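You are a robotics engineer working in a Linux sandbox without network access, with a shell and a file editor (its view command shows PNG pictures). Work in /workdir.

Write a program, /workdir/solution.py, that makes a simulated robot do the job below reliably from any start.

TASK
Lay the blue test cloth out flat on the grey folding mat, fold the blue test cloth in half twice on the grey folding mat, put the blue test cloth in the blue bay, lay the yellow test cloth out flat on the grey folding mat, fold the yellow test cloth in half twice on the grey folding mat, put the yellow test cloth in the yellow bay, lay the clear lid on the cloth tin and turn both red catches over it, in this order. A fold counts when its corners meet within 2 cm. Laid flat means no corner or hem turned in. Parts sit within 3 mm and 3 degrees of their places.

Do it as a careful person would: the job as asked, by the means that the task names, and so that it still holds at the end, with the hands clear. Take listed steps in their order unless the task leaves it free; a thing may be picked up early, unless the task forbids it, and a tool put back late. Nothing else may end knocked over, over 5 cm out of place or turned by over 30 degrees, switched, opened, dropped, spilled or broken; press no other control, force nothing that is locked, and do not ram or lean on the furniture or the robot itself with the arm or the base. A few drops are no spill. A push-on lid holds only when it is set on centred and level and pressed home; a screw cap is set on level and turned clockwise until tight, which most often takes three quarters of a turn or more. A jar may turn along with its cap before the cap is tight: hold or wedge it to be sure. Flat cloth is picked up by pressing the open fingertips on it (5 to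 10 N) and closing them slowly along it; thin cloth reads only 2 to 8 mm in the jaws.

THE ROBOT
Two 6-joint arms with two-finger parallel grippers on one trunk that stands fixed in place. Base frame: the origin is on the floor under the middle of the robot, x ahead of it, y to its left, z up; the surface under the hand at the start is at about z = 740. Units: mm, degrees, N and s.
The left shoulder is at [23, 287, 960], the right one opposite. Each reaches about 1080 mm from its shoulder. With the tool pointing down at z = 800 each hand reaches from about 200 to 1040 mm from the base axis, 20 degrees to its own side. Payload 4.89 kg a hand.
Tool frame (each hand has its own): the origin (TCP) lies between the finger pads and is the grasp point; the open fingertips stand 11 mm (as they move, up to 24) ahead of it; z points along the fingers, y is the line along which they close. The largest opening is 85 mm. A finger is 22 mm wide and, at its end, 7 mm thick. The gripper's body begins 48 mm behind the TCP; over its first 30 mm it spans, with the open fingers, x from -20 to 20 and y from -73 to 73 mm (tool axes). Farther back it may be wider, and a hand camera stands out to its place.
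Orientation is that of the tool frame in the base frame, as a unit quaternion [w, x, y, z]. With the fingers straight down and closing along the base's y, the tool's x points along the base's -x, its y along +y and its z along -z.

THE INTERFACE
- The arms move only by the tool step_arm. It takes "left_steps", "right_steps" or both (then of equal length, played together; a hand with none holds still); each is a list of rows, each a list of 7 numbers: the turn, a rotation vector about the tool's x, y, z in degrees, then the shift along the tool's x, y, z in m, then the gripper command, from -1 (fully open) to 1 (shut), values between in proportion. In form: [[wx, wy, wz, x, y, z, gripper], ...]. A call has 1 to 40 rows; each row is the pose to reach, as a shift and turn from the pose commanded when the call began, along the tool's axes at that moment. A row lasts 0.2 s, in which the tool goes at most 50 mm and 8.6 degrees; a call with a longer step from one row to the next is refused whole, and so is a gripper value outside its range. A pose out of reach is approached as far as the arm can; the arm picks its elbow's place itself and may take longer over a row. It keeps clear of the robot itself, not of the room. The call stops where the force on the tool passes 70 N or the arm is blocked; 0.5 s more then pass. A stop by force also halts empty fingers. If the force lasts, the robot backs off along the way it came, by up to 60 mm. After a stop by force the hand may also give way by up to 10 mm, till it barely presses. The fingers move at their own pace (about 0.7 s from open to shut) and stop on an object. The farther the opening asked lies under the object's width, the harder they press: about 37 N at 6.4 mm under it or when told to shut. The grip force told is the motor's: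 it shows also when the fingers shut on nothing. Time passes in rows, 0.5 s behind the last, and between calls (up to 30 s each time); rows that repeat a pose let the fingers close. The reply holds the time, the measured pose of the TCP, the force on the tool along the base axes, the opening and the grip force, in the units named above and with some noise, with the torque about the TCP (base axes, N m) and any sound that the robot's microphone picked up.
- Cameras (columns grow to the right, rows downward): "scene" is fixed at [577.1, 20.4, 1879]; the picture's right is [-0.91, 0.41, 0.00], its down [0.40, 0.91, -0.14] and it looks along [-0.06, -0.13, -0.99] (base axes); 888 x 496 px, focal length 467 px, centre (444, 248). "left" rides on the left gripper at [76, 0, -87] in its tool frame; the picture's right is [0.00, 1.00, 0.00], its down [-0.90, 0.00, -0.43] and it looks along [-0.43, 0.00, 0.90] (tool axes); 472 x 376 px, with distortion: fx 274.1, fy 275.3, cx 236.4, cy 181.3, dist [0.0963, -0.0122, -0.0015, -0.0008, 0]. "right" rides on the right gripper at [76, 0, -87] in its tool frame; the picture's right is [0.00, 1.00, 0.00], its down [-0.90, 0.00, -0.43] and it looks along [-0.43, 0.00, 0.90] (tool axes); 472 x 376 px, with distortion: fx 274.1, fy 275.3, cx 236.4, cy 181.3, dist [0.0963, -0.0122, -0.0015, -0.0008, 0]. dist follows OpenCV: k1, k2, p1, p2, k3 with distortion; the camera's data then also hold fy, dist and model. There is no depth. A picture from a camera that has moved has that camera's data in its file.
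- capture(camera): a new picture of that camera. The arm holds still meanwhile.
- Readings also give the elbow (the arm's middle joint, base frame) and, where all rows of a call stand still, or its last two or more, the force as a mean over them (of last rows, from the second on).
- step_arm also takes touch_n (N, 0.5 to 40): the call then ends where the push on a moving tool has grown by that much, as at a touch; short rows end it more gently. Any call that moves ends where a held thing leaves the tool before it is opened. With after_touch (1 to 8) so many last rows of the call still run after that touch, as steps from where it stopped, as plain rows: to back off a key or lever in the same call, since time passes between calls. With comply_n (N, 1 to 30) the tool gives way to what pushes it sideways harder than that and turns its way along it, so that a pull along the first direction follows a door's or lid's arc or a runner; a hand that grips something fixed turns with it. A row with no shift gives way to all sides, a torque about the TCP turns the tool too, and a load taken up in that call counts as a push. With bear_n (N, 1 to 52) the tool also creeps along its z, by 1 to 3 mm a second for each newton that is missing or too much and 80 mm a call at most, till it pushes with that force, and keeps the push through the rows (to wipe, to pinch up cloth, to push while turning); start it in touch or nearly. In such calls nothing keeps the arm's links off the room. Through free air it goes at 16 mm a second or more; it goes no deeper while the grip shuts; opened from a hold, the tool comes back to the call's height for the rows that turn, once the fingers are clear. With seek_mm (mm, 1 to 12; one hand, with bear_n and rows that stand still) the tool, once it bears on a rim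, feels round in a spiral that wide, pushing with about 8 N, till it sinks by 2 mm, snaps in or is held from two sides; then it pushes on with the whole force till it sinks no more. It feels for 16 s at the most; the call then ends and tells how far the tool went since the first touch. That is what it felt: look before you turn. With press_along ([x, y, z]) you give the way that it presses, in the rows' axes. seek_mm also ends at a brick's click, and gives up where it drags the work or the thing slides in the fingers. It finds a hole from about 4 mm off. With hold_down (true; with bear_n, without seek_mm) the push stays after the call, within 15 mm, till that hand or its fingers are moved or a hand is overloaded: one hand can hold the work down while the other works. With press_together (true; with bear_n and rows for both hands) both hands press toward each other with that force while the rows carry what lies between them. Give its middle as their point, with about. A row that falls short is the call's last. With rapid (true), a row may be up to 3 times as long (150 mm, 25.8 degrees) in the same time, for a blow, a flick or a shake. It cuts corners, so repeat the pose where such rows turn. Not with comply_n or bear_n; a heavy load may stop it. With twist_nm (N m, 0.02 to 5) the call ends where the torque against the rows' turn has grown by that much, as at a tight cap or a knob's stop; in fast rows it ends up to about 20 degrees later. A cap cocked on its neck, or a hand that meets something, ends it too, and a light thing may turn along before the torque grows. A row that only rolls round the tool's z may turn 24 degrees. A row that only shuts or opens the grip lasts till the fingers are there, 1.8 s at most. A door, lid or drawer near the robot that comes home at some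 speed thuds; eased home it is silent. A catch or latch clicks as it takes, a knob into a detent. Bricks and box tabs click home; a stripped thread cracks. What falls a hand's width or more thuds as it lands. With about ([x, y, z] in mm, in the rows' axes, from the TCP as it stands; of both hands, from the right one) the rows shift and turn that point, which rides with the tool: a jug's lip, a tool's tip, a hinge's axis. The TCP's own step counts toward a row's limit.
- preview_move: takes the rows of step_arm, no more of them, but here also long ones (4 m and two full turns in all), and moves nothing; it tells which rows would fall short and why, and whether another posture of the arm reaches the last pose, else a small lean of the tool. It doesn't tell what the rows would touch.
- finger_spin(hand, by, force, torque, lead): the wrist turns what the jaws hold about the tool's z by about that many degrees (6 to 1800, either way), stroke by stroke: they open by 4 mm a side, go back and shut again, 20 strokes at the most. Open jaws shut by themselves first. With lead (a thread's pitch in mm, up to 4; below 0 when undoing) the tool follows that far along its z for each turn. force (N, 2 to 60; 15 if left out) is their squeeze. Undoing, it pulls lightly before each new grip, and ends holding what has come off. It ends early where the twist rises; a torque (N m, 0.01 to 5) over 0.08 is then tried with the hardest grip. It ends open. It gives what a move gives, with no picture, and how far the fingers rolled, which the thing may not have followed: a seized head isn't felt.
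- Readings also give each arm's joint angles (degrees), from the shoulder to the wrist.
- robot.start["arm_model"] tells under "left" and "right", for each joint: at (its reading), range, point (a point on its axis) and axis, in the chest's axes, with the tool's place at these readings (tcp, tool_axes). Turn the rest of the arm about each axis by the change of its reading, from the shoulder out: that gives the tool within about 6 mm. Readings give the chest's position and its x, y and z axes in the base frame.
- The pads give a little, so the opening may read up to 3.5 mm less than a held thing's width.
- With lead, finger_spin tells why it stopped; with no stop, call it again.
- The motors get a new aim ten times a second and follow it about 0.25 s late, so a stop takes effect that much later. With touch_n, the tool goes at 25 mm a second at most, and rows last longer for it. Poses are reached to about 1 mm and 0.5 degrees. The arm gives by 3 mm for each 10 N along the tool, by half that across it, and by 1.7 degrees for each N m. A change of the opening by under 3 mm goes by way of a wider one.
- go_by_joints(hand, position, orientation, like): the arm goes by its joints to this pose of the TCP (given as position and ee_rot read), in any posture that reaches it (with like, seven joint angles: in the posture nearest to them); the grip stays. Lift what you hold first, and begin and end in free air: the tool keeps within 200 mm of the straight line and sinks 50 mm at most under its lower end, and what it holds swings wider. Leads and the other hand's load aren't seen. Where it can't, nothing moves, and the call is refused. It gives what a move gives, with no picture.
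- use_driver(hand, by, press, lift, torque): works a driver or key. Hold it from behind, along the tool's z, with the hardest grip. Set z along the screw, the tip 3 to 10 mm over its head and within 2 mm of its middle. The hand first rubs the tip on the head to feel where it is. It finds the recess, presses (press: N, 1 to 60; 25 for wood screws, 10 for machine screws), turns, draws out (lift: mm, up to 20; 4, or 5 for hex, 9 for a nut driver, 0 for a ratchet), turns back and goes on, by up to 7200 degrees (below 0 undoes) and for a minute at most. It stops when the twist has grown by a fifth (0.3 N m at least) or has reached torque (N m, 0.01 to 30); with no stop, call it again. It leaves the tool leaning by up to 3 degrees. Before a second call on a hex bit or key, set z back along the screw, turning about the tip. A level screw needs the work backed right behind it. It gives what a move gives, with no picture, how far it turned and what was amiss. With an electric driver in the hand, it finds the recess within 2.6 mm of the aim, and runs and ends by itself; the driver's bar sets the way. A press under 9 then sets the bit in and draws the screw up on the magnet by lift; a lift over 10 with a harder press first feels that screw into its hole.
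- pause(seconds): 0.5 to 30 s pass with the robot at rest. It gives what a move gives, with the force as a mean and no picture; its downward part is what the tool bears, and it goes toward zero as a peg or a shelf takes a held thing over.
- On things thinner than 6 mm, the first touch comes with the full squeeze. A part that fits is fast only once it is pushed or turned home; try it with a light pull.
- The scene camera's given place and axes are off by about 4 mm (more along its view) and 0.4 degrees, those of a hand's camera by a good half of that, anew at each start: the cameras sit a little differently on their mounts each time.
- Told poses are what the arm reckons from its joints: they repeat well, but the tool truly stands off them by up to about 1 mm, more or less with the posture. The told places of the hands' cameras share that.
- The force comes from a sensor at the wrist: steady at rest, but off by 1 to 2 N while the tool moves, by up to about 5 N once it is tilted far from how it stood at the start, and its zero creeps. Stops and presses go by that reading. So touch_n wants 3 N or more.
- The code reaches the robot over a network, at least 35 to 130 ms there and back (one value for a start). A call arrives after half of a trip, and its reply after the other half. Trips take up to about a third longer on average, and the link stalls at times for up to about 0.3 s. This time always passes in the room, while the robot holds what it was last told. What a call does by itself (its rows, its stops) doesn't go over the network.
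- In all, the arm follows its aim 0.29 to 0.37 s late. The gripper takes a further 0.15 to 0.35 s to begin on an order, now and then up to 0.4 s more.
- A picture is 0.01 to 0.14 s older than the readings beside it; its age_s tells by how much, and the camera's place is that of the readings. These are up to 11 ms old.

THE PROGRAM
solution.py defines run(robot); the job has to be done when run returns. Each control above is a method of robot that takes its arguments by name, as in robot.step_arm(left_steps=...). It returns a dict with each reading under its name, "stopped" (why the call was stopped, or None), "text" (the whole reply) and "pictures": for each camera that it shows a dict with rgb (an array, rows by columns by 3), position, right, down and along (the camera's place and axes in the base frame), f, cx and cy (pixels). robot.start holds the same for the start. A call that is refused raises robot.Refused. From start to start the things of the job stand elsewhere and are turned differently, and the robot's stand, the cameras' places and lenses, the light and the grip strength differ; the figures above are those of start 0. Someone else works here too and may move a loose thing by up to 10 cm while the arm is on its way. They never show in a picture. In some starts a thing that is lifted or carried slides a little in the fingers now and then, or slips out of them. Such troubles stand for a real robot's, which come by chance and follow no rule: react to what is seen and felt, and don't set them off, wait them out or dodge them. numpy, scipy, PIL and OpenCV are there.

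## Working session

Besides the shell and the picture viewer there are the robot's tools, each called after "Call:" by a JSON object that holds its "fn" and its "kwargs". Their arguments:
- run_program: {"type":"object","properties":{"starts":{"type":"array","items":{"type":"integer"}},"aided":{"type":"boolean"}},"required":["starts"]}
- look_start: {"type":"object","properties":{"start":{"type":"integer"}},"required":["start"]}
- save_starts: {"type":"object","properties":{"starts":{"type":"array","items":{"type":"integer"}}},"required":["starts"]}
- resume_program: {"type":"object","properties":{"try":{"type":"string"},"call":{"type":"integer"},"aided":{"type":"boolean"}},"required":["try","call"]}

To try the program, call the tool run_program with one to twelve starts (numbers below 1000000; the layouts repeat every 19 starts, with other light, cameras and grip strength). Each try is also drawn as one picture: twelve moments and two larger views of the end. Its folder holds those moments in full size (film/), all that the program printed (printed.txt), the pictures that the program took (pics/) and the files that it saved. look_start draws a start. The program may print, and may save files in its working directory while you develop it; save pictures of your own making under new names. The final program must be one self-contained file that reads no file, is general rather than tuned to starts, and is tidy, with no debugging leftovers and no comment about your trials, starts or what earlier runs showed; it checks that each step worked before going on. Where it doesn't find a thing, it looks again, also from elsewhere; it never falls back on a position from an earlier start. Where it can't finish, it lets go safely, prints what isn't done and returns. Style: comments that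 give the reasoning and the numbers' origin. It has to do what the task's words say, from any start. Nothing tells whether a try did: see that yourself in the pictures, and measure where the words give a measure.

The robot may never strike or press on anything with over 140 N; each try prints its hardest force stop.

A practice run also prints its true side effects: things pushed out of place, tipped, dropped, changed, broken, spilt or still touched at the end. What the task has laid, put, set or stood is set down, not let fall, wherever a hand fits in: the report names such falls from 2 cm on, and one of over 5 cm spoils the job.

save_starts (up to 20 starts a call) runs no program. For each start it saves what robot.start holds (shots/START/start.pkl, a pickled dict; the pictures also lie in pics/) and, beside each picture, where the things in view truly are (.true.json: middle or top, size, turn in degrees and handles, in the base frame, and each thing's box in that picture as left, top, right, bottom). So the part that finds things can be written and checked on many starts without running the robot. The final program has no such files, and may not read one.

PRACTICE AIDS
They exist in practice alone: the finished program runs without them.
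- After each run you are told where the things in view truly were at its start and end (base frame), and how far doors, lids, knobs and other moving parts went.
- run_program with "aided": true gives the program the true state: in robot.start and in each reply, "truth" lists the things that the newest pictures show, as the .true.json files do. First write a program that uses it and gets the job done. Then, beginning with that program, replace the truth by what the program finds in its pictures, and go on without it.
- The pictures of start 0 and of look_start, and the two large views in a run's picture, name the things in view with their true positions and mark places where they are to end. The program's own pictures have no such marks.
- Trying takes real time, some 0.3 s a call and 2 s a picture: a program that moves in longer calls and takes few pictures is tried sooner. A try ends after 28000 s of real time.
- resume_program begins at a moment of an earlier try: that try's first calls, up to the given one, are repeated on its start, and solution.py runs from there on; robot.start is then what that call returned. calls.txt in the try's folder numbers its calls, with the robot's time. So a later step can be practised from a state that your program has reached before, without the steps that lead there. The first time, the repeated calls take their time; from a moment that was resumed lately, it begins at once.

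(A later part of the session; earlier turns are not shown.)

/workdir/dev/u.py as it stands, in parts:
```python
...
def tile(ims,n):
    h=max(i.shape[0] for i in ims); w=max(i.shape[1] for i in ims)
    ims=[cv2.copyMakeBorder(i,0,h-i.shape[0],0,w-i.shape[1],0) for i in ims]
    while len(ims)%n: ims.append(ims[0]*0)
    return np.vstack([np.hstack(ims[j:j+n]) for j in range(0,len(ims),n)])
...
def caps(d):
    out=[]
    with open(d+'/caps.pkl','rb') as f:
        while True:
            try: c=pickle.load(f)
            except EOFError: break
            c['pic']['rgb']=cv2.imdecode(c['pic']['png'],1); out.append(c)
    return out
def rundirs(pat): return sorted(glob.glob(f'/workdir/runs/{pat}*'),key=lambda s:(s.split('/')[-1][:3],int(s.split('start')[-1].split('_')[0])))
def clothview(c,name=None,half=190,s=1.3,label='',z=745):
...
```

```bash
cd /workdir; for r in runs/006*; do echo $r; grep -E "RES|TRUE (taut|flat|after)|EXC|Error" $r/log.txt | cut -c1-200; done
```

```text
runs/006_start111
RES left gap 60 F 8 step 14 inset 40 -> 0.0 0.0 22.0 t 14.5
RES right gap 60 F 8 step 14 inset 25 -> 12.5 12.5 24.4 t 14.5
RES left gap 70 F 5 step 14 inset 40 -> 0.0 0.0 20.1 t 16.5
RES right gap 70 F 5 step 14 inset 40 -> 3.3 2.0 27.1 t 16.5
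RES left gap 60 F 5 step 14 inset 25 -> 3.3 2.0 27.3 t 17.7
RES right gap 60 F 5 step 14 inset 32 -> 2.3 2.3 7.2 t 17.7
TRUE taut blue [[263.0, 32.0, 854.0], [318.0, -189.0, 867.0], [337.0, -206.0, 1070.0], [320.0, 23.0, 1080.0]] 0.2 1081.0
TRUE flat blue [[323.0, 24.0, 743.0], [334.0, -156.0, 743.0], [559.0, -215.0, 746.0], [553.0, 30.0, 766.0]] 0.6 776.0
runs/006_start16
RES left gap 70 F 5 step 4 inset 25 -> 1.8 1.8 21.0 t 21.7
RES right gap 70 F 5 step 4 inset 32 -> 2.4 2.4 4.4 t 21.7
TRUE taut blue [[258.0, 35.0, 852.0], [309.0, -212.0, 858.0], [330.0, -203.0, 1073.0], [327.0, 37.0, 1071.0]] 0.2 1074.0
TRUE flat blue [[315.0, 36.0, 743.0], [334.0, -195.0, 743.0], [582.0, -203.0, 761.0], [577.0, 44.0, 753.0]] 0.8 770.0
runs/006_start35
RES left gap 70 F 5 step 4 inset 40 -> 2.0 2.0 35.9 t 20.0
RES right gap 70 F 5 step 4 inset 25 -> 2.0 2.0 35.8 t 20.0
TRUE taut blue [[273.0, -51.0, 901.0], [292.0, -162.0, 852.0], [326.0, -191.0, 1086.0], [346.0, 34.0, 1070.0]] 0.2 1086.0
TRUE flat blue [[357.0, -26.0, 746.0], [331.0, -160.0, 760.0], [567.0, -196.0, 769.0], [585.0, 38.0, 758.0]] 0.6 784.0
runs/006_start54
RES left gap 85 F 5 step 14 inset 40 -> 2.7 2.7 12.1 t 18.8
RES right gap 85 F 5 step 14 inset 32 -> 2.4 2.4 13.7 t 18.8
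TRUE taut blue [[280.0, -52.0, 893.0], [303.0, -158.0, 840.0], [327.0, -194.0, 1071.0], [340.0, 17.0, 1057.0]] 0.2 1073.0
TRUE flat blue [[357.0, -50.0, 743.0], [324.0, -181.0, 750.0], [569.0, -201.0, 766.0], [588.0, 10.0, 747.0]] 0.7 770.0
runs/006_start73
RES left gap 85 F 5 step 8 inset 32 -> 1.6 1.6 37.5 t 14.1
RES right gap 85 F 5 step 8 inset 32 -> 2.5 2.5 12.3 t 14.1
TRUE taut blue [[234.0, -28.0, 863.0], [301.0, -208.0, 878.0], [345.0, -204.0, 1062.0], [315.0, 44.0, 1069.0]] 0.2 1076.0
TRUE flat blue [[324.0, 52.0, 743.0], [352.0, -184.0, 743.0], [579.0, -150.0, 743.0], [494.0, 92.0, 770.0]] 0.7 792.0
runs/006_start92
RES left gap 60 F 12 step 8 inset 25 -> 1.5 1.5 38.3 t 20.1
RES right gap 60 F 12 step 8 inset 25 -> 2.0 2.0 11.0 t 20.1
TRUE taut blue [[248.0, 11.0, 841.0], [305.0, -199.0, 835.0], [329.0, -208.0, 1069.0], [326.0, 41.0, 1071.0]] 0.2 1071.0
TRUE flat blue [[321.0, 72.0, 743.0], [324.0, -202.0, 748.0], [578.0, -203.0, 758.0], [578.0, 48.0, 744.0]] 0.9 763.0
RES left gap 45 F 8 step 4 inset 14 -> 1.5 1.5 38.0 t 15.1
RES right gap 45 F 8 step 4 inset 28 -> 0.0 0.0 31.3 t 15.1
TRUE after blue [[321.0, 71.0, 759.0], [317.0, -195.0, 748.0], [578.0, -203.0, 758.0], [581.0, 48.0, 744.0]] 0.9 764.0
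RES left gap 85 F 8 step 14 inset 36 -> 2.4 2.4 16.2 t 19.2
RES right gap 85 F 8 step 14 inset 20 -> 1.5 1.5 38.3 t 19.2
TRUE after blue [[340.0, 81.0, 746.0], [325.0, -195.0, 748.0], [576.0, -186.0, 760.0], [576.0, 27.0, 743.0]] 0.8 769.0
RES left gap 45 F 8 step 4 inset 14 -> 1.5 1.5 37.4 t 19.9
RES right gap 45 F 8 step 4 inset 36 -> 0.0 0.0 31.0 t 19.9
TRUE after blue [[341.0, 79.0, 764.0], [320.0, -187.0, 748.0], [577.0, -185.0, 757.0], [576.0, 27.0, 743.0]] 0.8 768.0
RES left gap 55 F 8 step 14 inset 14 -> 4.1 2.0 37.4 t 18.7
RES right gap 55 F 8 step 14 inset 28 -> 2.8 2.4 37.6 t 18.7
TRUE after blue [[345.0, 82.0, 747.0], [338.0, -192.0, 748.0], [575.0, -162.0, 753.0], [580.0, 4.0, 758.0]] 0.8 776.0
RES left gap 85 F 8 step 4 inset 14 -> 2.0 2.0 10.6 t 12.5
RES right gap 85 F 8 step 4 inset 20 -> 1.5 1.5 11.9 t 12.5
TRUE after blue [[350.0, 87.0, 757.0], [348.0, -179.0, 743.0], [582.0, -183.0, 749.0], [577.0, 21.0, 760.0]] 0.7 775.0
RES left gap 45 F 12 step 4 inset 28 -> 2.4 2.4 37.4 t 14.1
RES right gap 45 F 12 step 4 inset 20 -> 2.0 2.0 37.3 t 14.1
TRUE after blue [[354.0, 91.0, 748.0], [346.0, -182.0, 743.0], [590.0, -185.0, 758.0], [586.0, 1.0, 743.0]] 0.8 770.0
```

```bash
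cd /workdir; grep -n "STOP.*70\|STOP.*passed\|force stop" runs/006_start92/log.txt | cut -c1-250; grep -B2 "STOP" runs/006_start92/log.txt | grep -v "changed by" | grep -B2 STOP | cut -c1-250 | tail -12; cd dev; python3 - <<'E'
from u import *
ims=[]
for d in rundirs('006'):
    cs=caps(d); l=d.split('start')[-1]
    k=[i for i,c in enumerate(cs) if c['state']['left_position'][2]>1070 and c['state']['left_finger_gap']>80][0]
    ims.append(clothview(cs[k],'blue',label=l,half=170,s=1.2))
cs=caps(rundirs('006_start92')[0])[5:]
for c in cs[:12]:
    im=c['pic']['rgb'][30:313,95:378,::-1].copy(); cv2.putText(im,str(c['n']),(4,14),0,.5,(0,0,255),1); ims.append(im)
cv2.imwrite('v/s.jpg',tile(ims,6))
E
```

```text
60:[48 329s t=97.4] step_arm 2  l:[348.6, 69.0, 768.1] F[0.2, 1.3, 0.3] g1.5/37.7 r:[352.0, -170.0, 767.4] F[0.3, 0.0, 1.1] g0.0/30.2 STOP stopped in row 2 (right hand): the force on the tool passed its limit 
86:[68 453s t=134.0] step_arm 2  l:[353.8, 70.1, 767.1] F[-0.2, 0.0, 0.1] g2.8/3.0 r:[352.1, -177.3, 766.1] F[0.1, -1.8, 1.4] g9.7/0.1 STOP stopped in row 1 (left hand): the force on the tool passed its limit a
TRUE after blue [[321.0, 71.0, 759.0], [317.0, -195.0, 748.0], [578.0, -203.0, 758.0], [581.0, 48.0, 744.0]] 0.9 764.0
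[34 204s t=62.7] step_arm 13  l:[554.7, 23.4, 764.7] F[0.0, 0.8, -0.6] g85.3/0.0 r:[564.9, -188.5, 765.0] F[0.5, -0.4, -0.2] g85.3/0.2
[37 228s t=70.0] step_arm 7 {'bear_n': np.int64(8)} l:[555.5, 23.4, 765.4] F[1.4, 0.1, 1.3] g43.3/0.0 r:[564.1, -188.8, 764.3] F[-0.5, -1.2, 1.4] g42.8/0.1 STOP stopped in row 4 (right hand): the held thing left the tool; the comma
--
[44 280s t=84.3] step_arm 13  l:[349.0, 69.2, 776.5] F[0.1, 0.6, 0.3] g45.2/0.0 r:[351.2, -170.5, 774.5] F[0.6, -0.4, -0.2] g44.8/0.1
[47 320s t=94.9] step_arm 12 {'bear_n': np.int64(8)} l:[348.2, 69.1, 768.2] F[-0.8, 1.4, 0.9] g1.5/37.5 r:[351.2, -170.0, 767.4] F[1.1, 0.8, 0.3] g0.0/30.5
[48 329s t=97.4] step_arm 2  l:[348.6, 69.0, 768.1] F[0.2, 1.3, 0.3] g1.5/37.7 r:[352.0, -170.0, 767.4] F[0.3, 0.0, 1.1] g0.0/30.2 STOP stopped in row 2 (right hand): the force on the tool passed its limit 
--
TRUE after blue [[345.0, 82.0, 747.0], [338.0, -192.0, 748.0], [575.0, -162.0, 753.0], [580.0, 4.0, 758.0]] 0.8 776.0
[64 437s t=127.4] step_arm 13  l:[354.1, 71.9, 763.9] F[0.2, 0.7, -0.2] g84.8/0.0 r:[351.6, -177.8, 764.9] F[0.4, 0.1, 0.5] g84.8/0.1
[67 446s t=132.4] step_arm 22 {'bear_n': np.int64(8)} l:[353.6, 70.8, 759.1] F[-1.3, 4.0, 10.9] g68.7/3.4 r:[351.4, -177.4, 757.8] F[-0.2, 0.2, 0.4] g77.6/0.0 STOP stopped in row 3 (right hand): the held thing left the tool; the comma
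[68 453s t=134.0] step_arm 2  l:[353.8, 70.1, 767.1] F[-0.2, 0.0, 0.1] g2.8/3.0 r:[352.1, -177.3, 766.1] F[0.1, -1.8, 1.4] g9.7/0.1 STOP stopped in row 1 (left hand): the force on the tool passed its limit aTraceback (most recent call last):
  File "<stdin>", line 5, in <module>
KeyError: 'left_position'
```

View /workdir/dev/v/s.jpg

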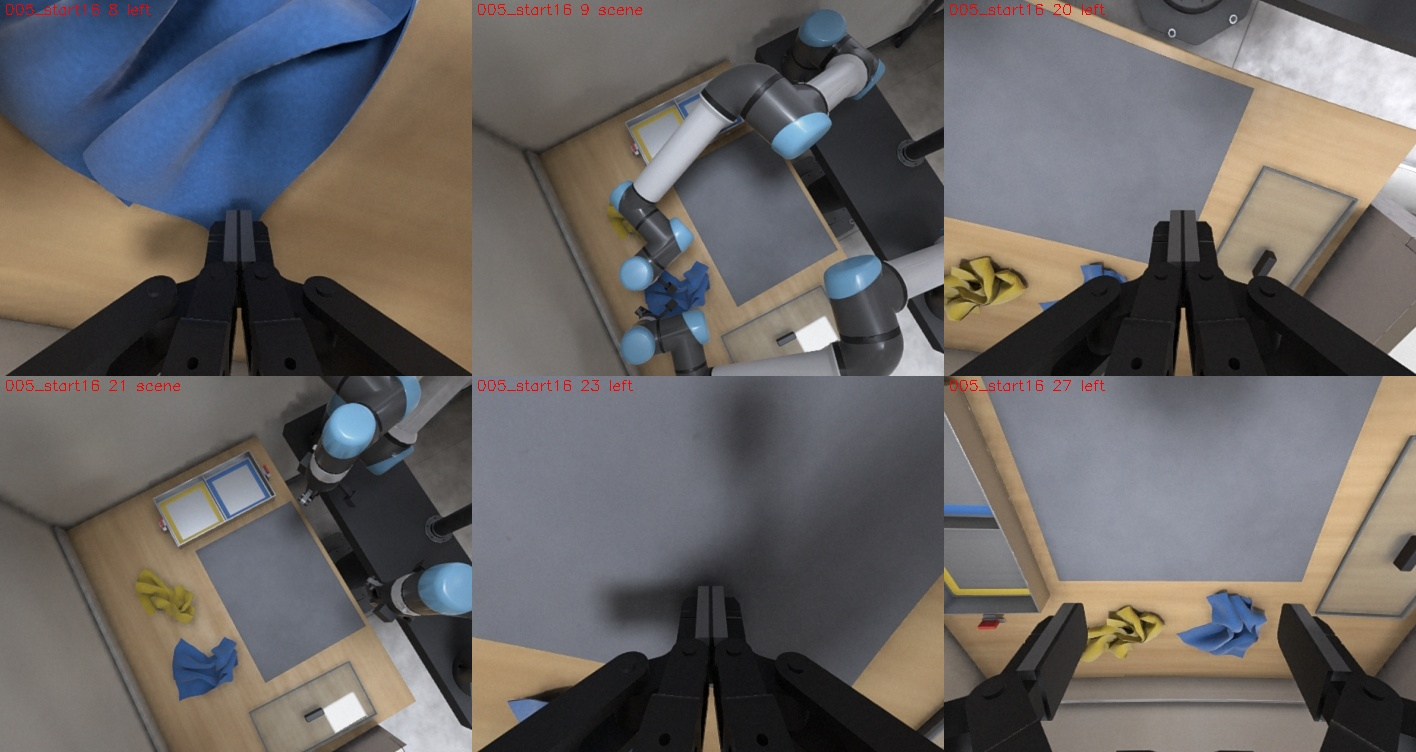

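```bash
cd /workdir; sed -n '/^\[24 /,/^\[49 /p' runs/006_start92/log.txt | grep -v "capture\|TRUE\|RES" | sed 's/STOP stopped in row . (.* hand): the force on the tool changed.*/touch/; s/np.int64//; s/step_arm//' | cut -c1-210; cd dev; python3 - <<'E'
from u import *
ims=[]
for d in rundirs('006'):
    cs=caps(d); l=d.split('start')[-1]
    k=[i for i,c in enumerate(cs) if c['pic']['position'][2]>1150 and c['pic']['along'][0]>.55][0]
    ims.append(clothview(cs[k],'blue',label=l,half=170,s=1.2))
cs=caps(rundirs('006_start92')[0])[5:]
for c in cs[:12]:
    im=c['pic']['rgb'][30:313,95:378,::-1].copy(); cv2.putText(im,str(c['n']),(4,14),0,.5,(0,0,255),1); ims.append(im)
cv2.imwrite('v/s.jpg',tile(ims,6))
E
```

```text
[24 152s t=44.3]  8  l:[329.6, 62.5, 774.6] F[0.0, 0.6, 0.7] g45.2/0.0 r:[343.0, -182.9, 776.0] F[0.1, 0.2, -0.4] g44.8/0.1
[25 155s t=45.8]  4 {'touch_n': 3.5} l:[330.3, 61.4, 765.6] F[0.6, 1.1, 1.4] g45.2/0.0 touch
[26 160s t=47.3]  4 {'touch_n': 3.5} r:[343.4, -182.7, 765.1] F[-0.3, 0.2, 1.9] g44.8/0.2 touch
[27 168s t=49.6]  12 {'bear_n': (8)} l:[330.0, 61.5, 767.8] F[0.4, 0.3, 0.7] g27.6/0.0 r:[343.2, -182.4, 767.0] F[0.7, 0.0, 1.0] g28.8/0.1 STOP stopped in row 5 (right hand): the held thing left the tool; the c
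[28 183s t=53.5]  2  l:[330.4, 61.3, 768.3] F[1.1, 0.3, 0.8] g1.5/37.9 r:[343.2, -182.3, 767.4] F[0.4, -0.9, 0.5] g0.0/30.4
[29 189s t=54.6]  2  l:[330.4, 61.2, 768.1] F[0.6, 0.6, 1.3] g1.5/38.4 r:[343.1, -182.4, 767.1] F[-0.7, -2.0, 3.4] g0.0/31.0
[30 195s t=57.0]  3  l:[330.8, 60.9, 797.3] F[0.3, 0.7, -0.3] g1.5/38.0 r:[343.5, -182.4, 796.4] F[-0.1, -0.4, 0.0] g0.0/31.3
[32 200s t=59.3]  4  l:[329.9, 61.4, 837.4] F[0.3, 0.6, -0.4] g45.6/0.1 r:[342.8, -182.2, 837.5] F[-0.3, -0.5, -0.3] g45.2/0.2
[34 204s t=62.7]  13  l:[554.7, 23.4, 764.7] F[0.0, 0.8, -0.6] g85.3/0.0 r:[564.9, -188.5, 765.0] F[0.5, -0.4, -0.2] g85.3/0.2
[35 207s t=64.2]  4 {'touch_n': 3.5} l:[554.8, 23.3, 754.6] F[0.1, 1.2, 1.2] g85.3/0.2 touch
[36 213s t=65.7]  4 {'touch_n': 3.5} r:[564.7, -188.6, 752.8] F[-0.4, -0.2, 2.0] g85.3/0.0 touch
[37 228s t=70.0]  7 {'bear_n': (8)} l:[555.5, 23.4, 765.4] F[1.4, 0.1, 1.3] g43.3/0.0 r:[564.1, -188.8, 764.3] F[-0.5, -1.2, 1.4] g42.8/0.1 STOP stopped in row 4 (right hand): the held thing left the tool; the 
[38 251s t=76.0]  2  l:[555.0, 23.9, 767.7] F[-2.9, 3.5, 9.4] g2.4/16.1 r:[564.2, -188.2, 766.2] F[-1.9, 1.9, 6.0] g1.5/37.5
[39 256s t=77.2]  2  l:[555.0, 23.9, 767.7] F[-1.8, 2.8, 7.5] g2.4/16.2 r:[564.2, -188.2, 766.2] F[-2.5, 1.8, 6.6] g1.5/38.0
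[40 263s t=78.5]  3  l:[555.1, 23.1, 794.4] F[0.0, 0.1, -0.4] g2.4/16.2 r:[564.2, -188.4, 793.7] F[-0.4, 0.3, -0.4] g1.5/38.3
[42 274s t=80.9]  4  l:[554.9, 24.6, 837.5] F[0.2, 0.7, -0.7] g45.2/0.1 r:[564.2, -188.5, 836.7] F[0.6, 0.3, -0.6] g44.8/0.1
[44 280s t=84.3]  13  l:[349.0, 69.2, 776.5] F[0.1, 0.6, 0.3] g45.2/0.0 r:[351.2, -170.5, 774.5] F[0.6, -0.4, -0.2] g44.8/0.1
[45 285s t=85.9]  5 {'touch_n': 3.5} l:[348.7, 69.5, 765.3] F[0.5, 1.4, 2.0] g45.2/0.0 touch
[46 290s t=87.4]  4 {'touch_n': 3.5} r:[351.3, -170.5, 765.1] F[-0.9, -0.5, 0.5] g44.8/0.1 touch
[47 320s t=94.9]  12 {'bear_n': (8)} l:[348.2, 69.1, 768.2] F[-0.8, 1.4, 0.9] g1.5/37.5 r:[351.2, -170.0, 767.4] F[1.1, 0.8, 0.3] g0.0/30.5
[48 329s t=97.4]  2  l:[348.6, 69.0, 768.1] F[0.2, 1.3, 0.3] g1.5/37.7 r:[352.0, -170.0, 767.4] F[0.3, 0.0, 1.1] g0.0/30.2 STOP stopped in row 2 (right hand): the force on the tool passed its limit 
[49 332s t=98.5]  2  l:[348.6, 68.8, 768.5] F[0.1, 1.1, -0.1] g1.5/37.9 r:[352.1, -169.9, 767.1] F[0.9, 0.3, 1.4] g0.0/31.0Traceback (most recent call last):
  File "<stdin>", line 5, in <module>
IndexError: list index out of range
```

View /workdir/dev/v/s.jpg

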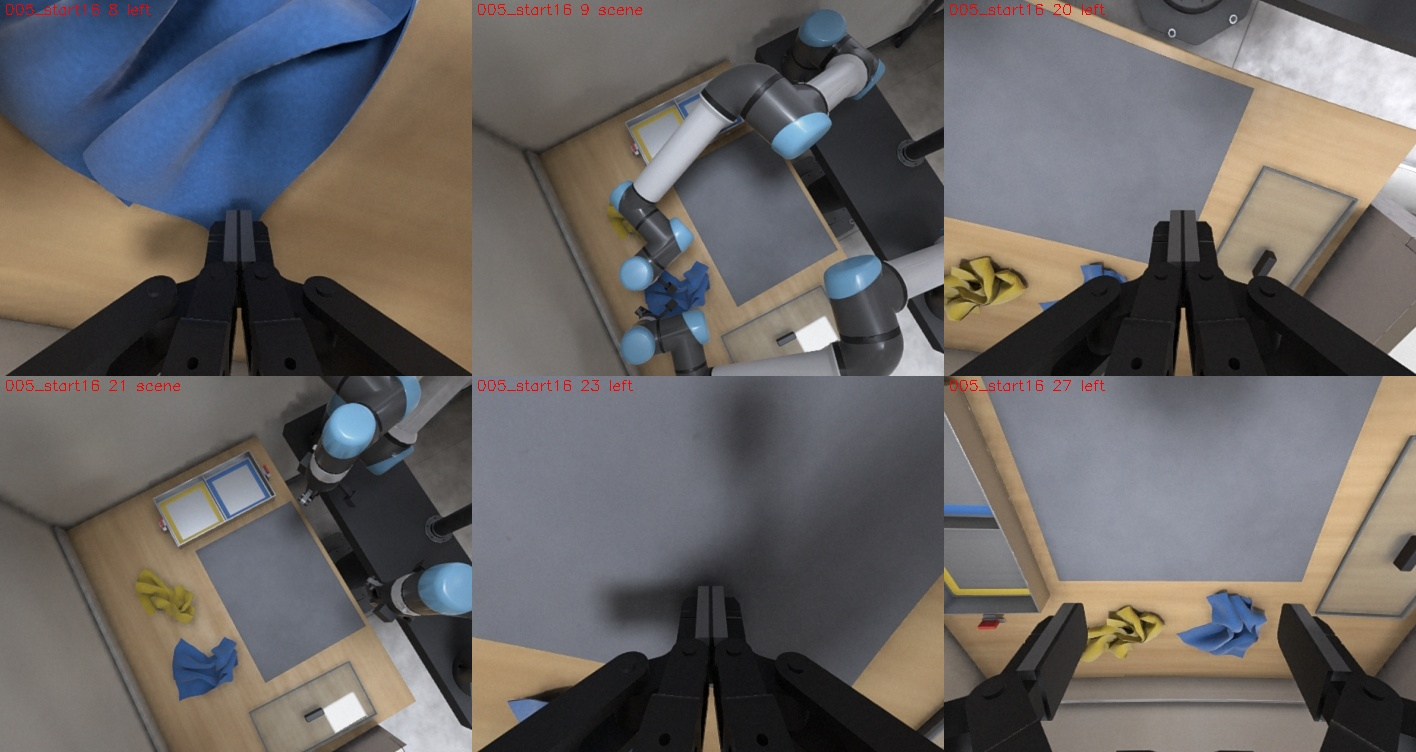

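```bash
cd /workdir/dev; rm -f v/s.jpg; python3 - <<'E'
from u import *
ims=[]
for d in rundirs('006'):
    cs=caps(d); l=d.split('start')[-1]
    k=[i for i,c in enumerate(cs) if abs(c['pic']['along'][1])<.02 and c['pic']['position'][2]>1100][0]
    ims.append(clothview(cs[k],'blue',label=l,half=170,s=1.2))
cs=caps(rundirs('006_start92')[0])[5:]
for c in cs[:12]:
    im=c['pic']['rgb'][30:313,95:378,::-1].copy(); cv2.putText(im,str(c['n']),(4,14),0,.5,(0,0,255),1); ims.append(im)
cv2.imwrite('v/s.jpg',tile(ims,6))
E
```

```text
(no output)
```

View /workdir/dev/v/s.jpg

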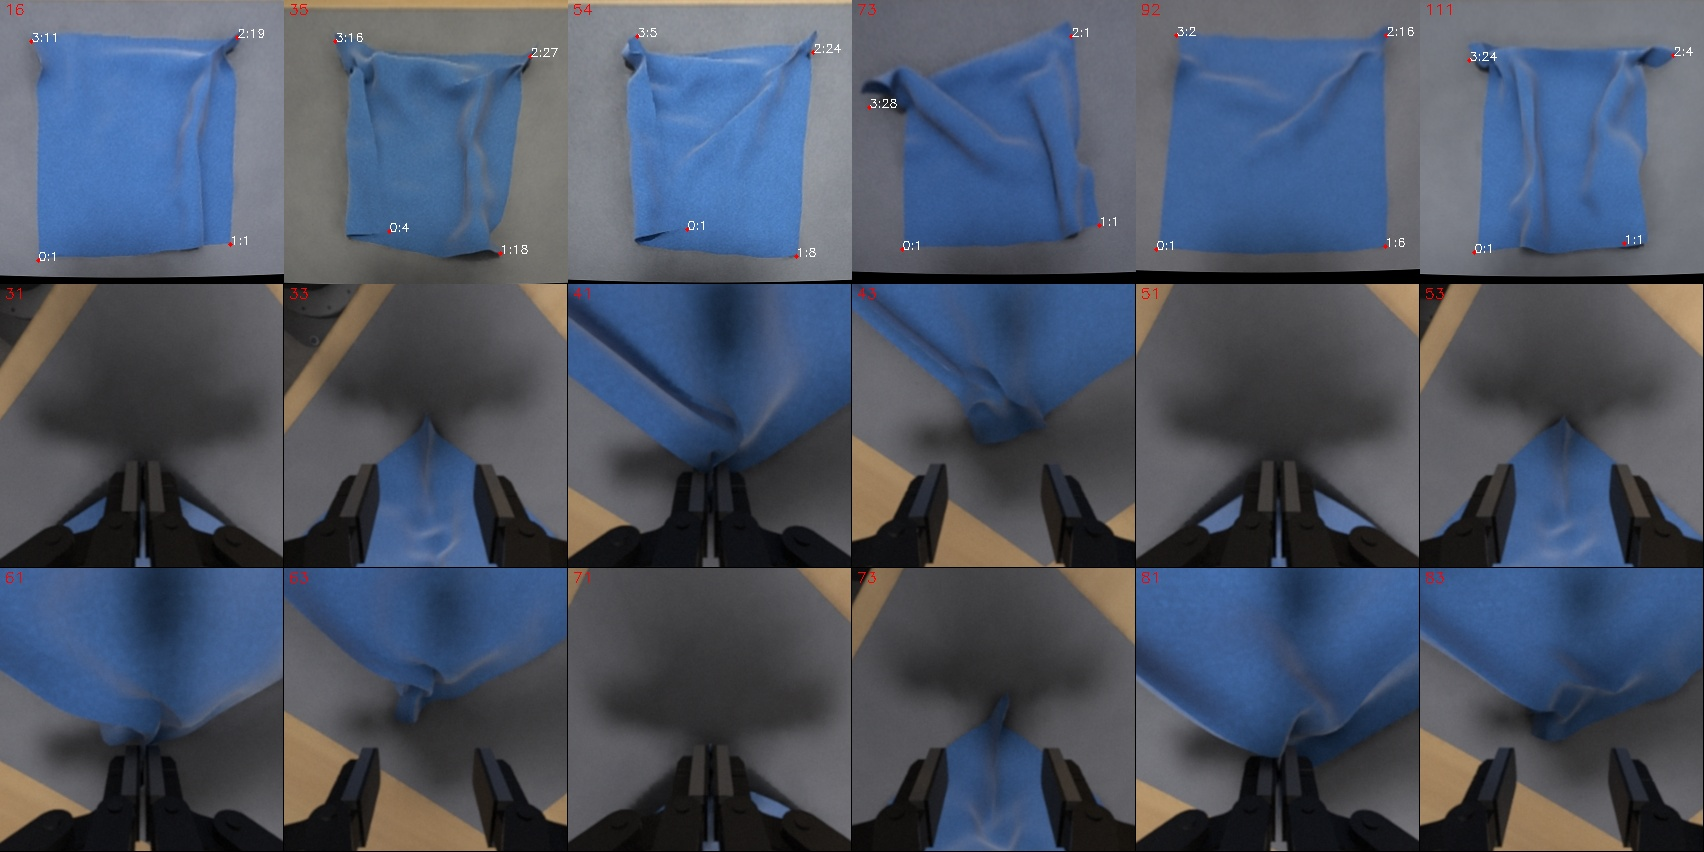

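```bash
cd /workdir; ls; ls dev runs; cat dev/p1_base.py; cat dev/z_log.py; cat dev/mk.sh
```

```text
dev
pics
runs
shots
solution.py
start0
dev:
allcaps.py
base0.py
e1.py
e2.py
e3.py
e4.py
e5.py
mk.sh
p1_base.py
show.py
u.py
v
x_common.py
z_log.py

runs:
002_start0
003_start0
003_start3
003_start5
003_start9
004_start0
004_start14
004_start15
004_start16
004_start3
004_start4
004_start5
004_start9
005_start16
006_start111
006_start16
006_start35
006_start54
006_start73
006_start92
import cv2
import numpy as np
from scipy import ndimage, optimize
from scipy.spatial.transform import Rotation

HANDS = ("left", "right")
SIDE = {"left": 1.0, "right": -1.0}          # sign of y on the hand's own side
OTHER = {"left": "right", "right": "left"}
TABLE_Z = 740.0
MAT_Z = 742.0
UP = np.array([0.0, 0.0, 1.0])


class Trouble(Exception):
    """A step did not work."""


def vec(*values):
    return np.array(values, float)


def at(xy, z):
    return vec(xy[0], xy[1], z)


def norm(v):
    return float(np.linalg.norm(v))


def unit(v):
    return np.asarray(v, float) / max(norm(v), 1e-9)


def heading(v):
    return float(np.degrees(np.arctan2(v[1], v[0])))


def way(degrees):
    return vec(np.cos(np.radians(degrees)), np.sin(np.radians(degrees)))


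def left_of(v):
    return vec(-v[1], v[0])


def wrap(degrees, period=360.0):
    return (degrees + period / 2) % period - period / 2


def turn(axis, degrees):
    return Rotation.from_rotvec(unit(axis) * degrees, degrees=True).as_matrix()


def down(yaw=0.0, lean=None):
    """Tool axes with the fingers down, closing across the heading `yaw`.

    `lean` is a level vector: the fingertips swing that way by its length in degrees.
    """
    axes = turn(UP, yaw) @ np.diag([-1.0, 1.0, -1.0])
    if lean is not None and norm(lean) > 0:
        axes = turn(vec(lean[1], -lean[0], 0), norm(lean)) @ axes
    return axes


def tip_length(gap):
    """How far the fingertips stand ahead of the TCP: 24 mm shut and 11 mm open, on a 57 mm link."""
    return 24.0 - 57.15 * (1 - np.sqrt(1 - (gap / 114.3 - 0.1) ** 2))


class Picture:
    """A camera's picture with its geometry."""

    def __init__(self, data):
        self.rgb = np.ascontiguousarray(data["rgb"])
        self.position = np.array(data["position"], float)
        self.axes = np.array([data["right"], data["down"], data["along"]], float)
        self.matrix = np.array([[data["f"], 0, data["cx"]], [0, data.get("fy", data["f"]), data["cy"]], [0, 0, 1]])
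        self.dist = np.array(data.get("dist", [0] * 5), float)

    def project(self, points):
        local = (np.asarray(points, float) - self.position) @ self.axes.T
        depth = np.maximum(local[..., 2], 1e-3)
        x, y = np.clip(local[..., 0] / depth, -2, 2), np.clip(local[..., 1] / depth, -2, 2)
        k1, k2, p1, p2, k3 = self.dist
        r2 = x * x + y * y
        gain = 1 + r2 * (k1 + r2 * (k2 + r2 * k3))
        u = x * gain + 2 * p1 * x * y + p2 * (r2 + 2 * x * x)
        v = y * gain + 2 * p2 * x * y + p1 * (r2 + 2 * y * y)
        return np.stack([u, v], -1) * np.diag(self.matrix)[:2] + self.matrix[:2, 2]

    def on_plane(self, pixels, z):
        """The level places of the points at height z that these pixels show."""
        pixels = np.asarray(pixels, float)
        flat = cv2.undistortPoints(pixels.reshape(-1, 1, 2), self.matrix, self.dist).reshape(-1, 2)
        rays = np.c_[flat, np.ones(len(flat))] @ self.axes
        places = self.position[:2] + rays[:, :2] * ((z - self.position[2]) / rays[:, 2:])
        return places.reshape(pixels.shape)


class Arms:
    """Absolute moves of one or both hands, on top of step_arm's relative rows."""

    def __init__(self, robot):
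        self.robot = robot
        self.state = dict(robot.start)
        self.order = {h: 0.0 if self.gap(h) < 10 else min(85.0, round(self.gap(h))) for h in HANDS}

    def note(self, reply):
        self.state.update(reply)
        return reply

    def pos(self, hand):
        return np.array(self.state[hand + "_position"], float)

    def rot(self, hand):
        w, x, y, z = self.state[hand + "_ee_rot"]
        return Rotation.from_quat([x, y, z, w]).as_matrix()

    def gap(self, hand):
        return self.state[hand + "_finger_gap"]

    def force(self, hand):
        return np.array(self.state[hand + "_ft_force"], float)

    def look(self, camera):
        return Picture(self.note(self.robot.capture(camera=camera))["pictures"][camera])

    def play(self, poses, **options):
        """Run absolute poses (place, axes, gap), one a row; False if the call ended early."""
        for first in range(0, len(next(iter(poses.values()))), 40):
            rows = {}
            for hand, chunk in poses.items():
                place, axes = self.pos(hand), self.rot(hand)
                rows[hand + "_steps"] = [
                    [*Rotation.from_matrix(axes.T @ r).as_rotvec(degrees=True), *(axes.T @ (p - place) / 1000), 1 - g / 42.5]
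                    for p, r, g in chunk[first:first + 40]]
            reply = self.note(self.robot.step_arm(**rows, **options))
            ends = {hand: chunk[first:first + 40][-1] for hand, chunk in poses.items()}
            for hand, end in ends.items():
                self.order[hand] = end[2]
            if reply["stopped"] or any(norm(self.pos(h) - end[0]) > 8 for h, end in ends.items()):
                return False
        return True

    def move(self, paths, step=45.0, **options):
        """Take the hands together through way points (place, axes, gap, mm a row); None keeps a value."""
        now = {h: (self.pos(h), self.rot(h), self.order[h]) for h in paths}
        poses = {h: [] for h in paths}
        for index in range(max(len(path) for path in paths.values())):
            legs, count = {}, 1
            for hand, path in paths.items():
                point = (tuple(path[index]) if index < len(path) else ()) + (None,) * 4
                goal = tuple(old if new is None else new for old, new in zip(now[hand], point))
                spin = Rotation.from_matrix(now[hand][1].T @ goal[1]).as_rotvec(degrees=True)
                # A row may hold 50 mm and 8.6 degrees.
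                count = max(count, int(np.ceil(norm(goal[0] - now[hand][0]) / (point[3] or step))), int(np.ceil(norm(spin) / 8)))
                legs[hand] = goal, spin
            for hand, (goal, spin) in legs.items():
                place, axes, _ = now[hand]
                for share in np.arange(1, count + 1) / count:
                    poses[hand].append((place + share * (goal[0] - place),
                                        axes @ Rotation.from_rotvec(share * spin, degrees=True).as_matrix(), goal[2]))
                now[hand] = goal
        return self.play(poses, **options)

    def go(self, hand, place=None, axes=None, gap=None, **options):
        return self.move({hand: [(place, axes, gap)]}, **options)


# ---- development wrapper ----
import json as _json, time as _time, sys as _sys, traceback as _tb
TRUTH = {}
_LOG = None
def dbg(*a):
    _LOG.write(' '.join(str(np.round(x, 1).tolist()) if isinstance(x, (np.ndarray, float, np.floating)) else str(x) for x in a) + '\n'); _LOG.flush()
class _Spy:
    def __init__(s, robot):
        s._r = robot; s.start = robot.start; s.Refused = robot.Refused; s.n = 0; s.t0 = _time.time(); s.pics = []
        s._truth(robot.start)
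    def _truth(s, rep):
        t = rep.get('truth') or []
        t = t['things'] if isinstance(t, dict) else t
        for o in t: TRUTH[o['name']] = o
        return t
    def __getattr__(s, name):
        f = getattr(s._r, name)
        def call(**kw):
            rep = f(**kw); s.n += 1
            t = s._truth(rep)
            opt = {k: v for k, v in kw.items() if not k.endswith('_steps')}
            hs = [h for h in ('left', 'right') if h + '_steps' in kw]
            n = len(kw[hs[0] + '_steps']) if hs else ''
            line = f"[{s.n} {_time.time()-s.t0:.0f}s t={rep.get('time_s')}] {name} {n} {opt or ''}"
            for h in hs: line += f" {h[0]}:{rep[h+'_position']} F{rep[h+'_ft_force']} g{rep[h+'_finger_gap']}/{rep[h+'_gripper_force']}"
            if rep.get('stopped'): line += ' STOP ' + rep['stopped'][:70]
            for l in rep.get('text', '').split('\n'):
                if l and not l.startswith(('left_', 'right_', 'time_s', 'chest', 'stops so', 'stopped in', 'left joints', 'right joints', 'truth')) and name != 'capture': line += ' | ' + l[:200]
            dbg(line)
            if name == 'capture':
                import pickle
                p = dict(rep['pictures'][kw['camera']]); p['png'] = cv2.imencode('.png', p.pop('rgb'))[1]
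                with open('caps.pkl', 'ab') as fh:
                    pickle.dump(dict(n=s.n, camera=kw['camera'], pic=p, truth={o['name']: o for o in t}, state={k: v for k, v in rep.items() if k not in ('pictures', 'truth', 'text')}), fh)
            return rep
        return call
_run = run
def run(robot):
    global _LOG
    _LOG = open('log.txt', 'w')
    try:
        _run(_Spy(robot))
    except Exception:
        dbg(_tb.format_exc()); print('EXC', _tb.format_exc()[-200:])
#!/bin/bash
cd /workdir/dev; cat "$@" z_log.py > ../solution.py; python3 -c "import ast;ast.parse(open('../solution.py').read())"; date
```

```bash
cd /workdir; cat dev/x_common.py; cat dev/e5.py; cat dev/u.py; cat dev/allcaps.py
```

```text
def cloth(name): return TRUTH[name + ' test cloth']
def corners(name): return np.array(cloth(name)['own_corners'])
def tell(name, tag=''): dbg('TRUE', tag, name, corners(name), cloth(name)['lies_open'], cloth(name)['top_z'])
def pinch(a, spots, gap=36, force=8, z=MAT_Z, clear=14, stepg=6):
    """spots: hand -> (xy, axes)"""
    a.move({h: [(at(p, 830), r, gap), (at(p, z + tip_length(gap) + clear),)] for h, (p, r) in spots.items()})
    for h, (p, r) in spots.items():
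        a.go(h, at(p, TABLE_Z + tip_length(gap) - 5), touch_n=3.5, step=5)
    gaps = list(np.arange(gap, 3, -stepg)) + [0, 0]
    a.play({h: [(a.pos(h), a.rot(h), g) for g in gaps] for h in spots}, bear_n=force)
def park(m, h): return (vec(m[0] - 120, m[1] + SIDE[h] * 300, 1020), down(0), 85)
def view(a, h, xy):
    a.move({h: [(at(xy - vec(95,0), 1080), down(0, vec(12, 0)), 85)]})
    return a.look(h)
def pinch(a, spots, gap=36, force=8, z=MAT_Z, clear=12, stepg=8, high=830):
    a.move({h: [(at(p, high), r, gap), (at(p, z + tip_length(gap) + clear),)] for h, (p, r) in spots.items()})
    for h, (p, r) in spots.items():
        a.go(h, at(p, TABLE_Z + tip_length(gap) - 5), touch_n=3.5, step=5)
    gaps = list(np.arange(gap, 3, -stepg)) + [0]
    a.play({h: [(a.pos(h), a.rot(h), g) for g in gaps] for h in spots}, bear_n=force)
    for i in range(2):
        a.play({h: [(a.pos(h), a.rot(h), 0)] * 2 for h in spots})
def trial(a, name, rng, picks, big=False):
    oc = corners(name)[:, :2]; c = np.array(cloth(name)['centre'][:2])
    gap = rng.choice([60, 70, 85] if big else [45, 55, 65, 85]); force = rng.choice([5, 8, 12]); stepg = rng.choice([4, 8, 14])
    sp={}; ins={}
    for h,i in picks:
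        ins[h]=rng.choice([25,32,40] if big else [14,20,28,36]); d = unit(c-oc[i]); sp[h]=(oc[i]+ins[h]*d, down(wrap(heading(d),180)))
    t0=a.state['time_s']
    pinch(a, sp, gap=gap, force=force, stepg=stepg, high=800)
    g0={h:a.gap(h) for h in sp}
    p0={h:a.pos(h) for h in sp}
    for _ in range(3):
        if a.move({h:[(p0[h]+UP*30,None,None,10)] for h in sp}): break
    for h in sp: dbg('RES',h,'gap',gap,'F',force,'step',stepg,'inset',ins[h],'->',g0[h],a.gap(h),a.state[h+'_gripper_force'],'t',a.state['time_s']-t0)
    return sp,p0
def run(robot):
    a = Arms(robot)
    rng=np.random.default_rng(int(robot.start['pictures']['scene']['f']*10))
    m = np.array(TRUTH['grey folding mat']['top'][:2])
    name='blue'
    for k in range(4):
        sp,p0=trial(a,name,rng,(('left',3),('right',2)),True)
        a.look('left')
        if min(a.gap(h) for h in HANDS)>1: break
        a.move({h:[(p0[h]+UP*4,),(None,None,40),(p0[h]+UP*50,)] for h in sp}); a.look('left')
    else: return
    a.move({h: [(at(sp[h][0]-vec(10,0),830),), (at(m+vec(100,SIDE[h]*95),1000), down(SIDE[h]*45)), (at(m+vec(-130,SIDE[h]*95),1080),)] for h in HANDS})
    a.look('left'); tell(name,'hang')
    for w in range(100,140,4):
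        a.move({h: [(at(m+vec(-130,SIDE[h]*w),1080),)] for h in HANDS})
        if a.force('right')[1]-a.force('left')[1] > 3.5: break
    w-=3
    a.look('left'); tell(name,'taut')
    a.move({h: [(at(m+vec(-190,SIDE[h]*w),1050),),(),(),(at(m+vec(60,SIDE[h]*w),810),None,None,30),(at(m+vec(115,SIDE[h]*w),771),None,None,20)] for h in HANDS})
    a.look('left'); tell(name,'laid')
    a.move({h: [(None,None,50),(),(a.pos(h)+UP*60,)] for h in HANDS})
    a.move({'right':[park(m,'right')]})
    view(a,'left',m); tell(name,'flat')
    if cloth(name)['lies_open']<.85: return
    a.move({'left':[(at(m+vec(0,130),900),)]})
    for k in range(6):
        oc=corners(name); order=np.argsort(oc[:,0]); pair=order[:2] if k%2==0 else order[2:]
        pair=pair[np.argsort(-oc[pair,1])]
        sp,p0=trial(a,name,rng,(('left',pair[0]),('right',pair[1])))
        a.look('left')
        a.move({h:[(p0[h]+UP*4,),(None,None,45),(p0[h]+UP*70,)] for h in sp}); a.look('left'); tell(name,'after')
import cv2,numpy as np,pickle,json
def project(p,P):
    P=np.asarray(P,float); d=P-np.asarray(p['position'])
    z=d@np.asarray(p['along']); x=d@np.asarray(p['right'])/z; y=d@np.asarray(p['down'])/z
    if 'dist' in p:
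        k1,k2,p1,p2,k3=p['dist']; r2=np.minimum(x*x+y*y,3); g=1+k1*r2+k2*r2*r2+k3*r2**3
        x,y=x*g+2*p1*x*y+p2*(r2+2*x*x),y*g+p1*(r2+2*y*y)+2*p2*x*y
    u=p['cx']+p['f']*x; v=p['cy']+p.get('fy',p['f'])*y
    return np.stack([np.where(z>0,u,-1e4),np.where(z>0,v,-1e4)],-1)
def ortho(p,x0,x1,y0,y1,z,s=1.0,grid=0):
    xs=np.arange(x1,x0,-s); ys=np.arange(y1,y0,-s)
    X,Y=np.meshgrid(xs,ys,indexing='ij')
    uv=project(p,np.stack([X,Y,np.full_like(X,z,dtype=float)],-1)).astype(np.float32)
    im=cv2.remap(np.ascontiguousarray(p['rgb'][:,:,::-1]),uv[...,0],uv[...,1],cv2.INTER_CUBIC)
    if grid:
        for x in range(int(np.ceil(x0/grid))*grid,int(x1),grid):
            r=int((x1-x)/s); cv2.line(im,(0,r),(12,r),(0,0,255)); cv2.putText(im,str(x),(14,r+4),0,.4,(0,255,255))
            for y in range(int(np.ceil(y0/grid))*grid,int(y1),grid):
                c=int((y1-y)/s); cv2.circle(im,(c,r),1,(0,0,255),-1)
        for y in range(int(np.ceil(y0/grid))*grid,int(y1),grid):
            c=int((y1-y)/s); cv2.line(im,(c,0),(c,12),(0,0,255)); cv2.putText(im,str(y),(c-12,24),0,.4,(0,255,255))
    return im
def loadpic(path):
    p=json.load(open(path[:-4]+'.json')); p['rgb']=cv2.imread(path)[:,:,::-1].copy(); return p
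def tile(ims,n):
    h=max(i.shape[0] for i in ims); w=max(i.shape[1] for i in ims)
    ims=[cv2.copyMakeBorder(i,0,h-i.shape[0],0,w-i.shape[1],0) for i in ims]
    while len(ims)%n: ims.append(ims[0]*0)
    return np.vstack([np.hstack(ims[j:j+n]) for j in range(0,len(ims),n)])
import glob
def caps(d):
    out=[]
    with open(d+'/caps.pkl','rb') as f:
        while True:
            try: c=pickle.load(f)
            except EOFError: break
            c['pic']['rgb']=cv2.imdecode(c['pic']['png'],1); out.append(c)
    return out
def rundirs(pat): return sorted(glob.glob(f'/workdir/runs/{pat}*'),key=lambda s:(s.split('/')[-1][:3],int(s.split('start')[-1].split('_')[0])))
def clothview(c,name=None,half=190,s=1.3,label='',z=745):
    ts=[t for n,t in c['truth'].items() if 'test cloth' in n and (name is None or name in n)]
    if not ts: return np.zeros((10,10,3),np.uint8)
    t=min(ts,key=lambda t:t['centre'][0])
    x,y,_=t['centre']
    im=ortho(c['pic'],x-half,x+half,y-half,y+half,z,s)
    for k,o in enumerate(t['own_corners']):
        q=(int((y+half-o[1])/s),int((x+half-o[0])/s)); cv2.circle(im,q,2,(0,0,255),-1); cv2.putText(im,f'{k}:{int(o[2]-742)}',q,0,.4,(255,255,255))
    cv2.putText(im,label,(4,14),0,.5,(0,0,255),1)
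    return im
import sys
from u import *
ims=[]
for d in rundirs(sys.argv[1]):
    for c in caps(d):
        im=c['pic']['rgb'][:,:,::-1].copy()
        if c['camera']=='scene': im=cv2.resize(im[:,133:755],(472,376),interpolation=cv2.INTER_AREA)
        cv2.putText(im,d.split('/')[-1]+f" {c['n']} {c['camera']}",(4,14),0,.5,(0,0,255),1); ims.append(im)
sc=float(sys.argv[3]) if len(sys.argv)>3 else 1
if len(sys.argv)>4: ims=eval('ims['+sys.argv[4]+']')
cv2.imwrite('v/s.jpg',cv2.resize(tile(ims,int(sys.argv[2])),None,fx=sc,fy=sc,interpolation=cv2.INTER_AREA))
```

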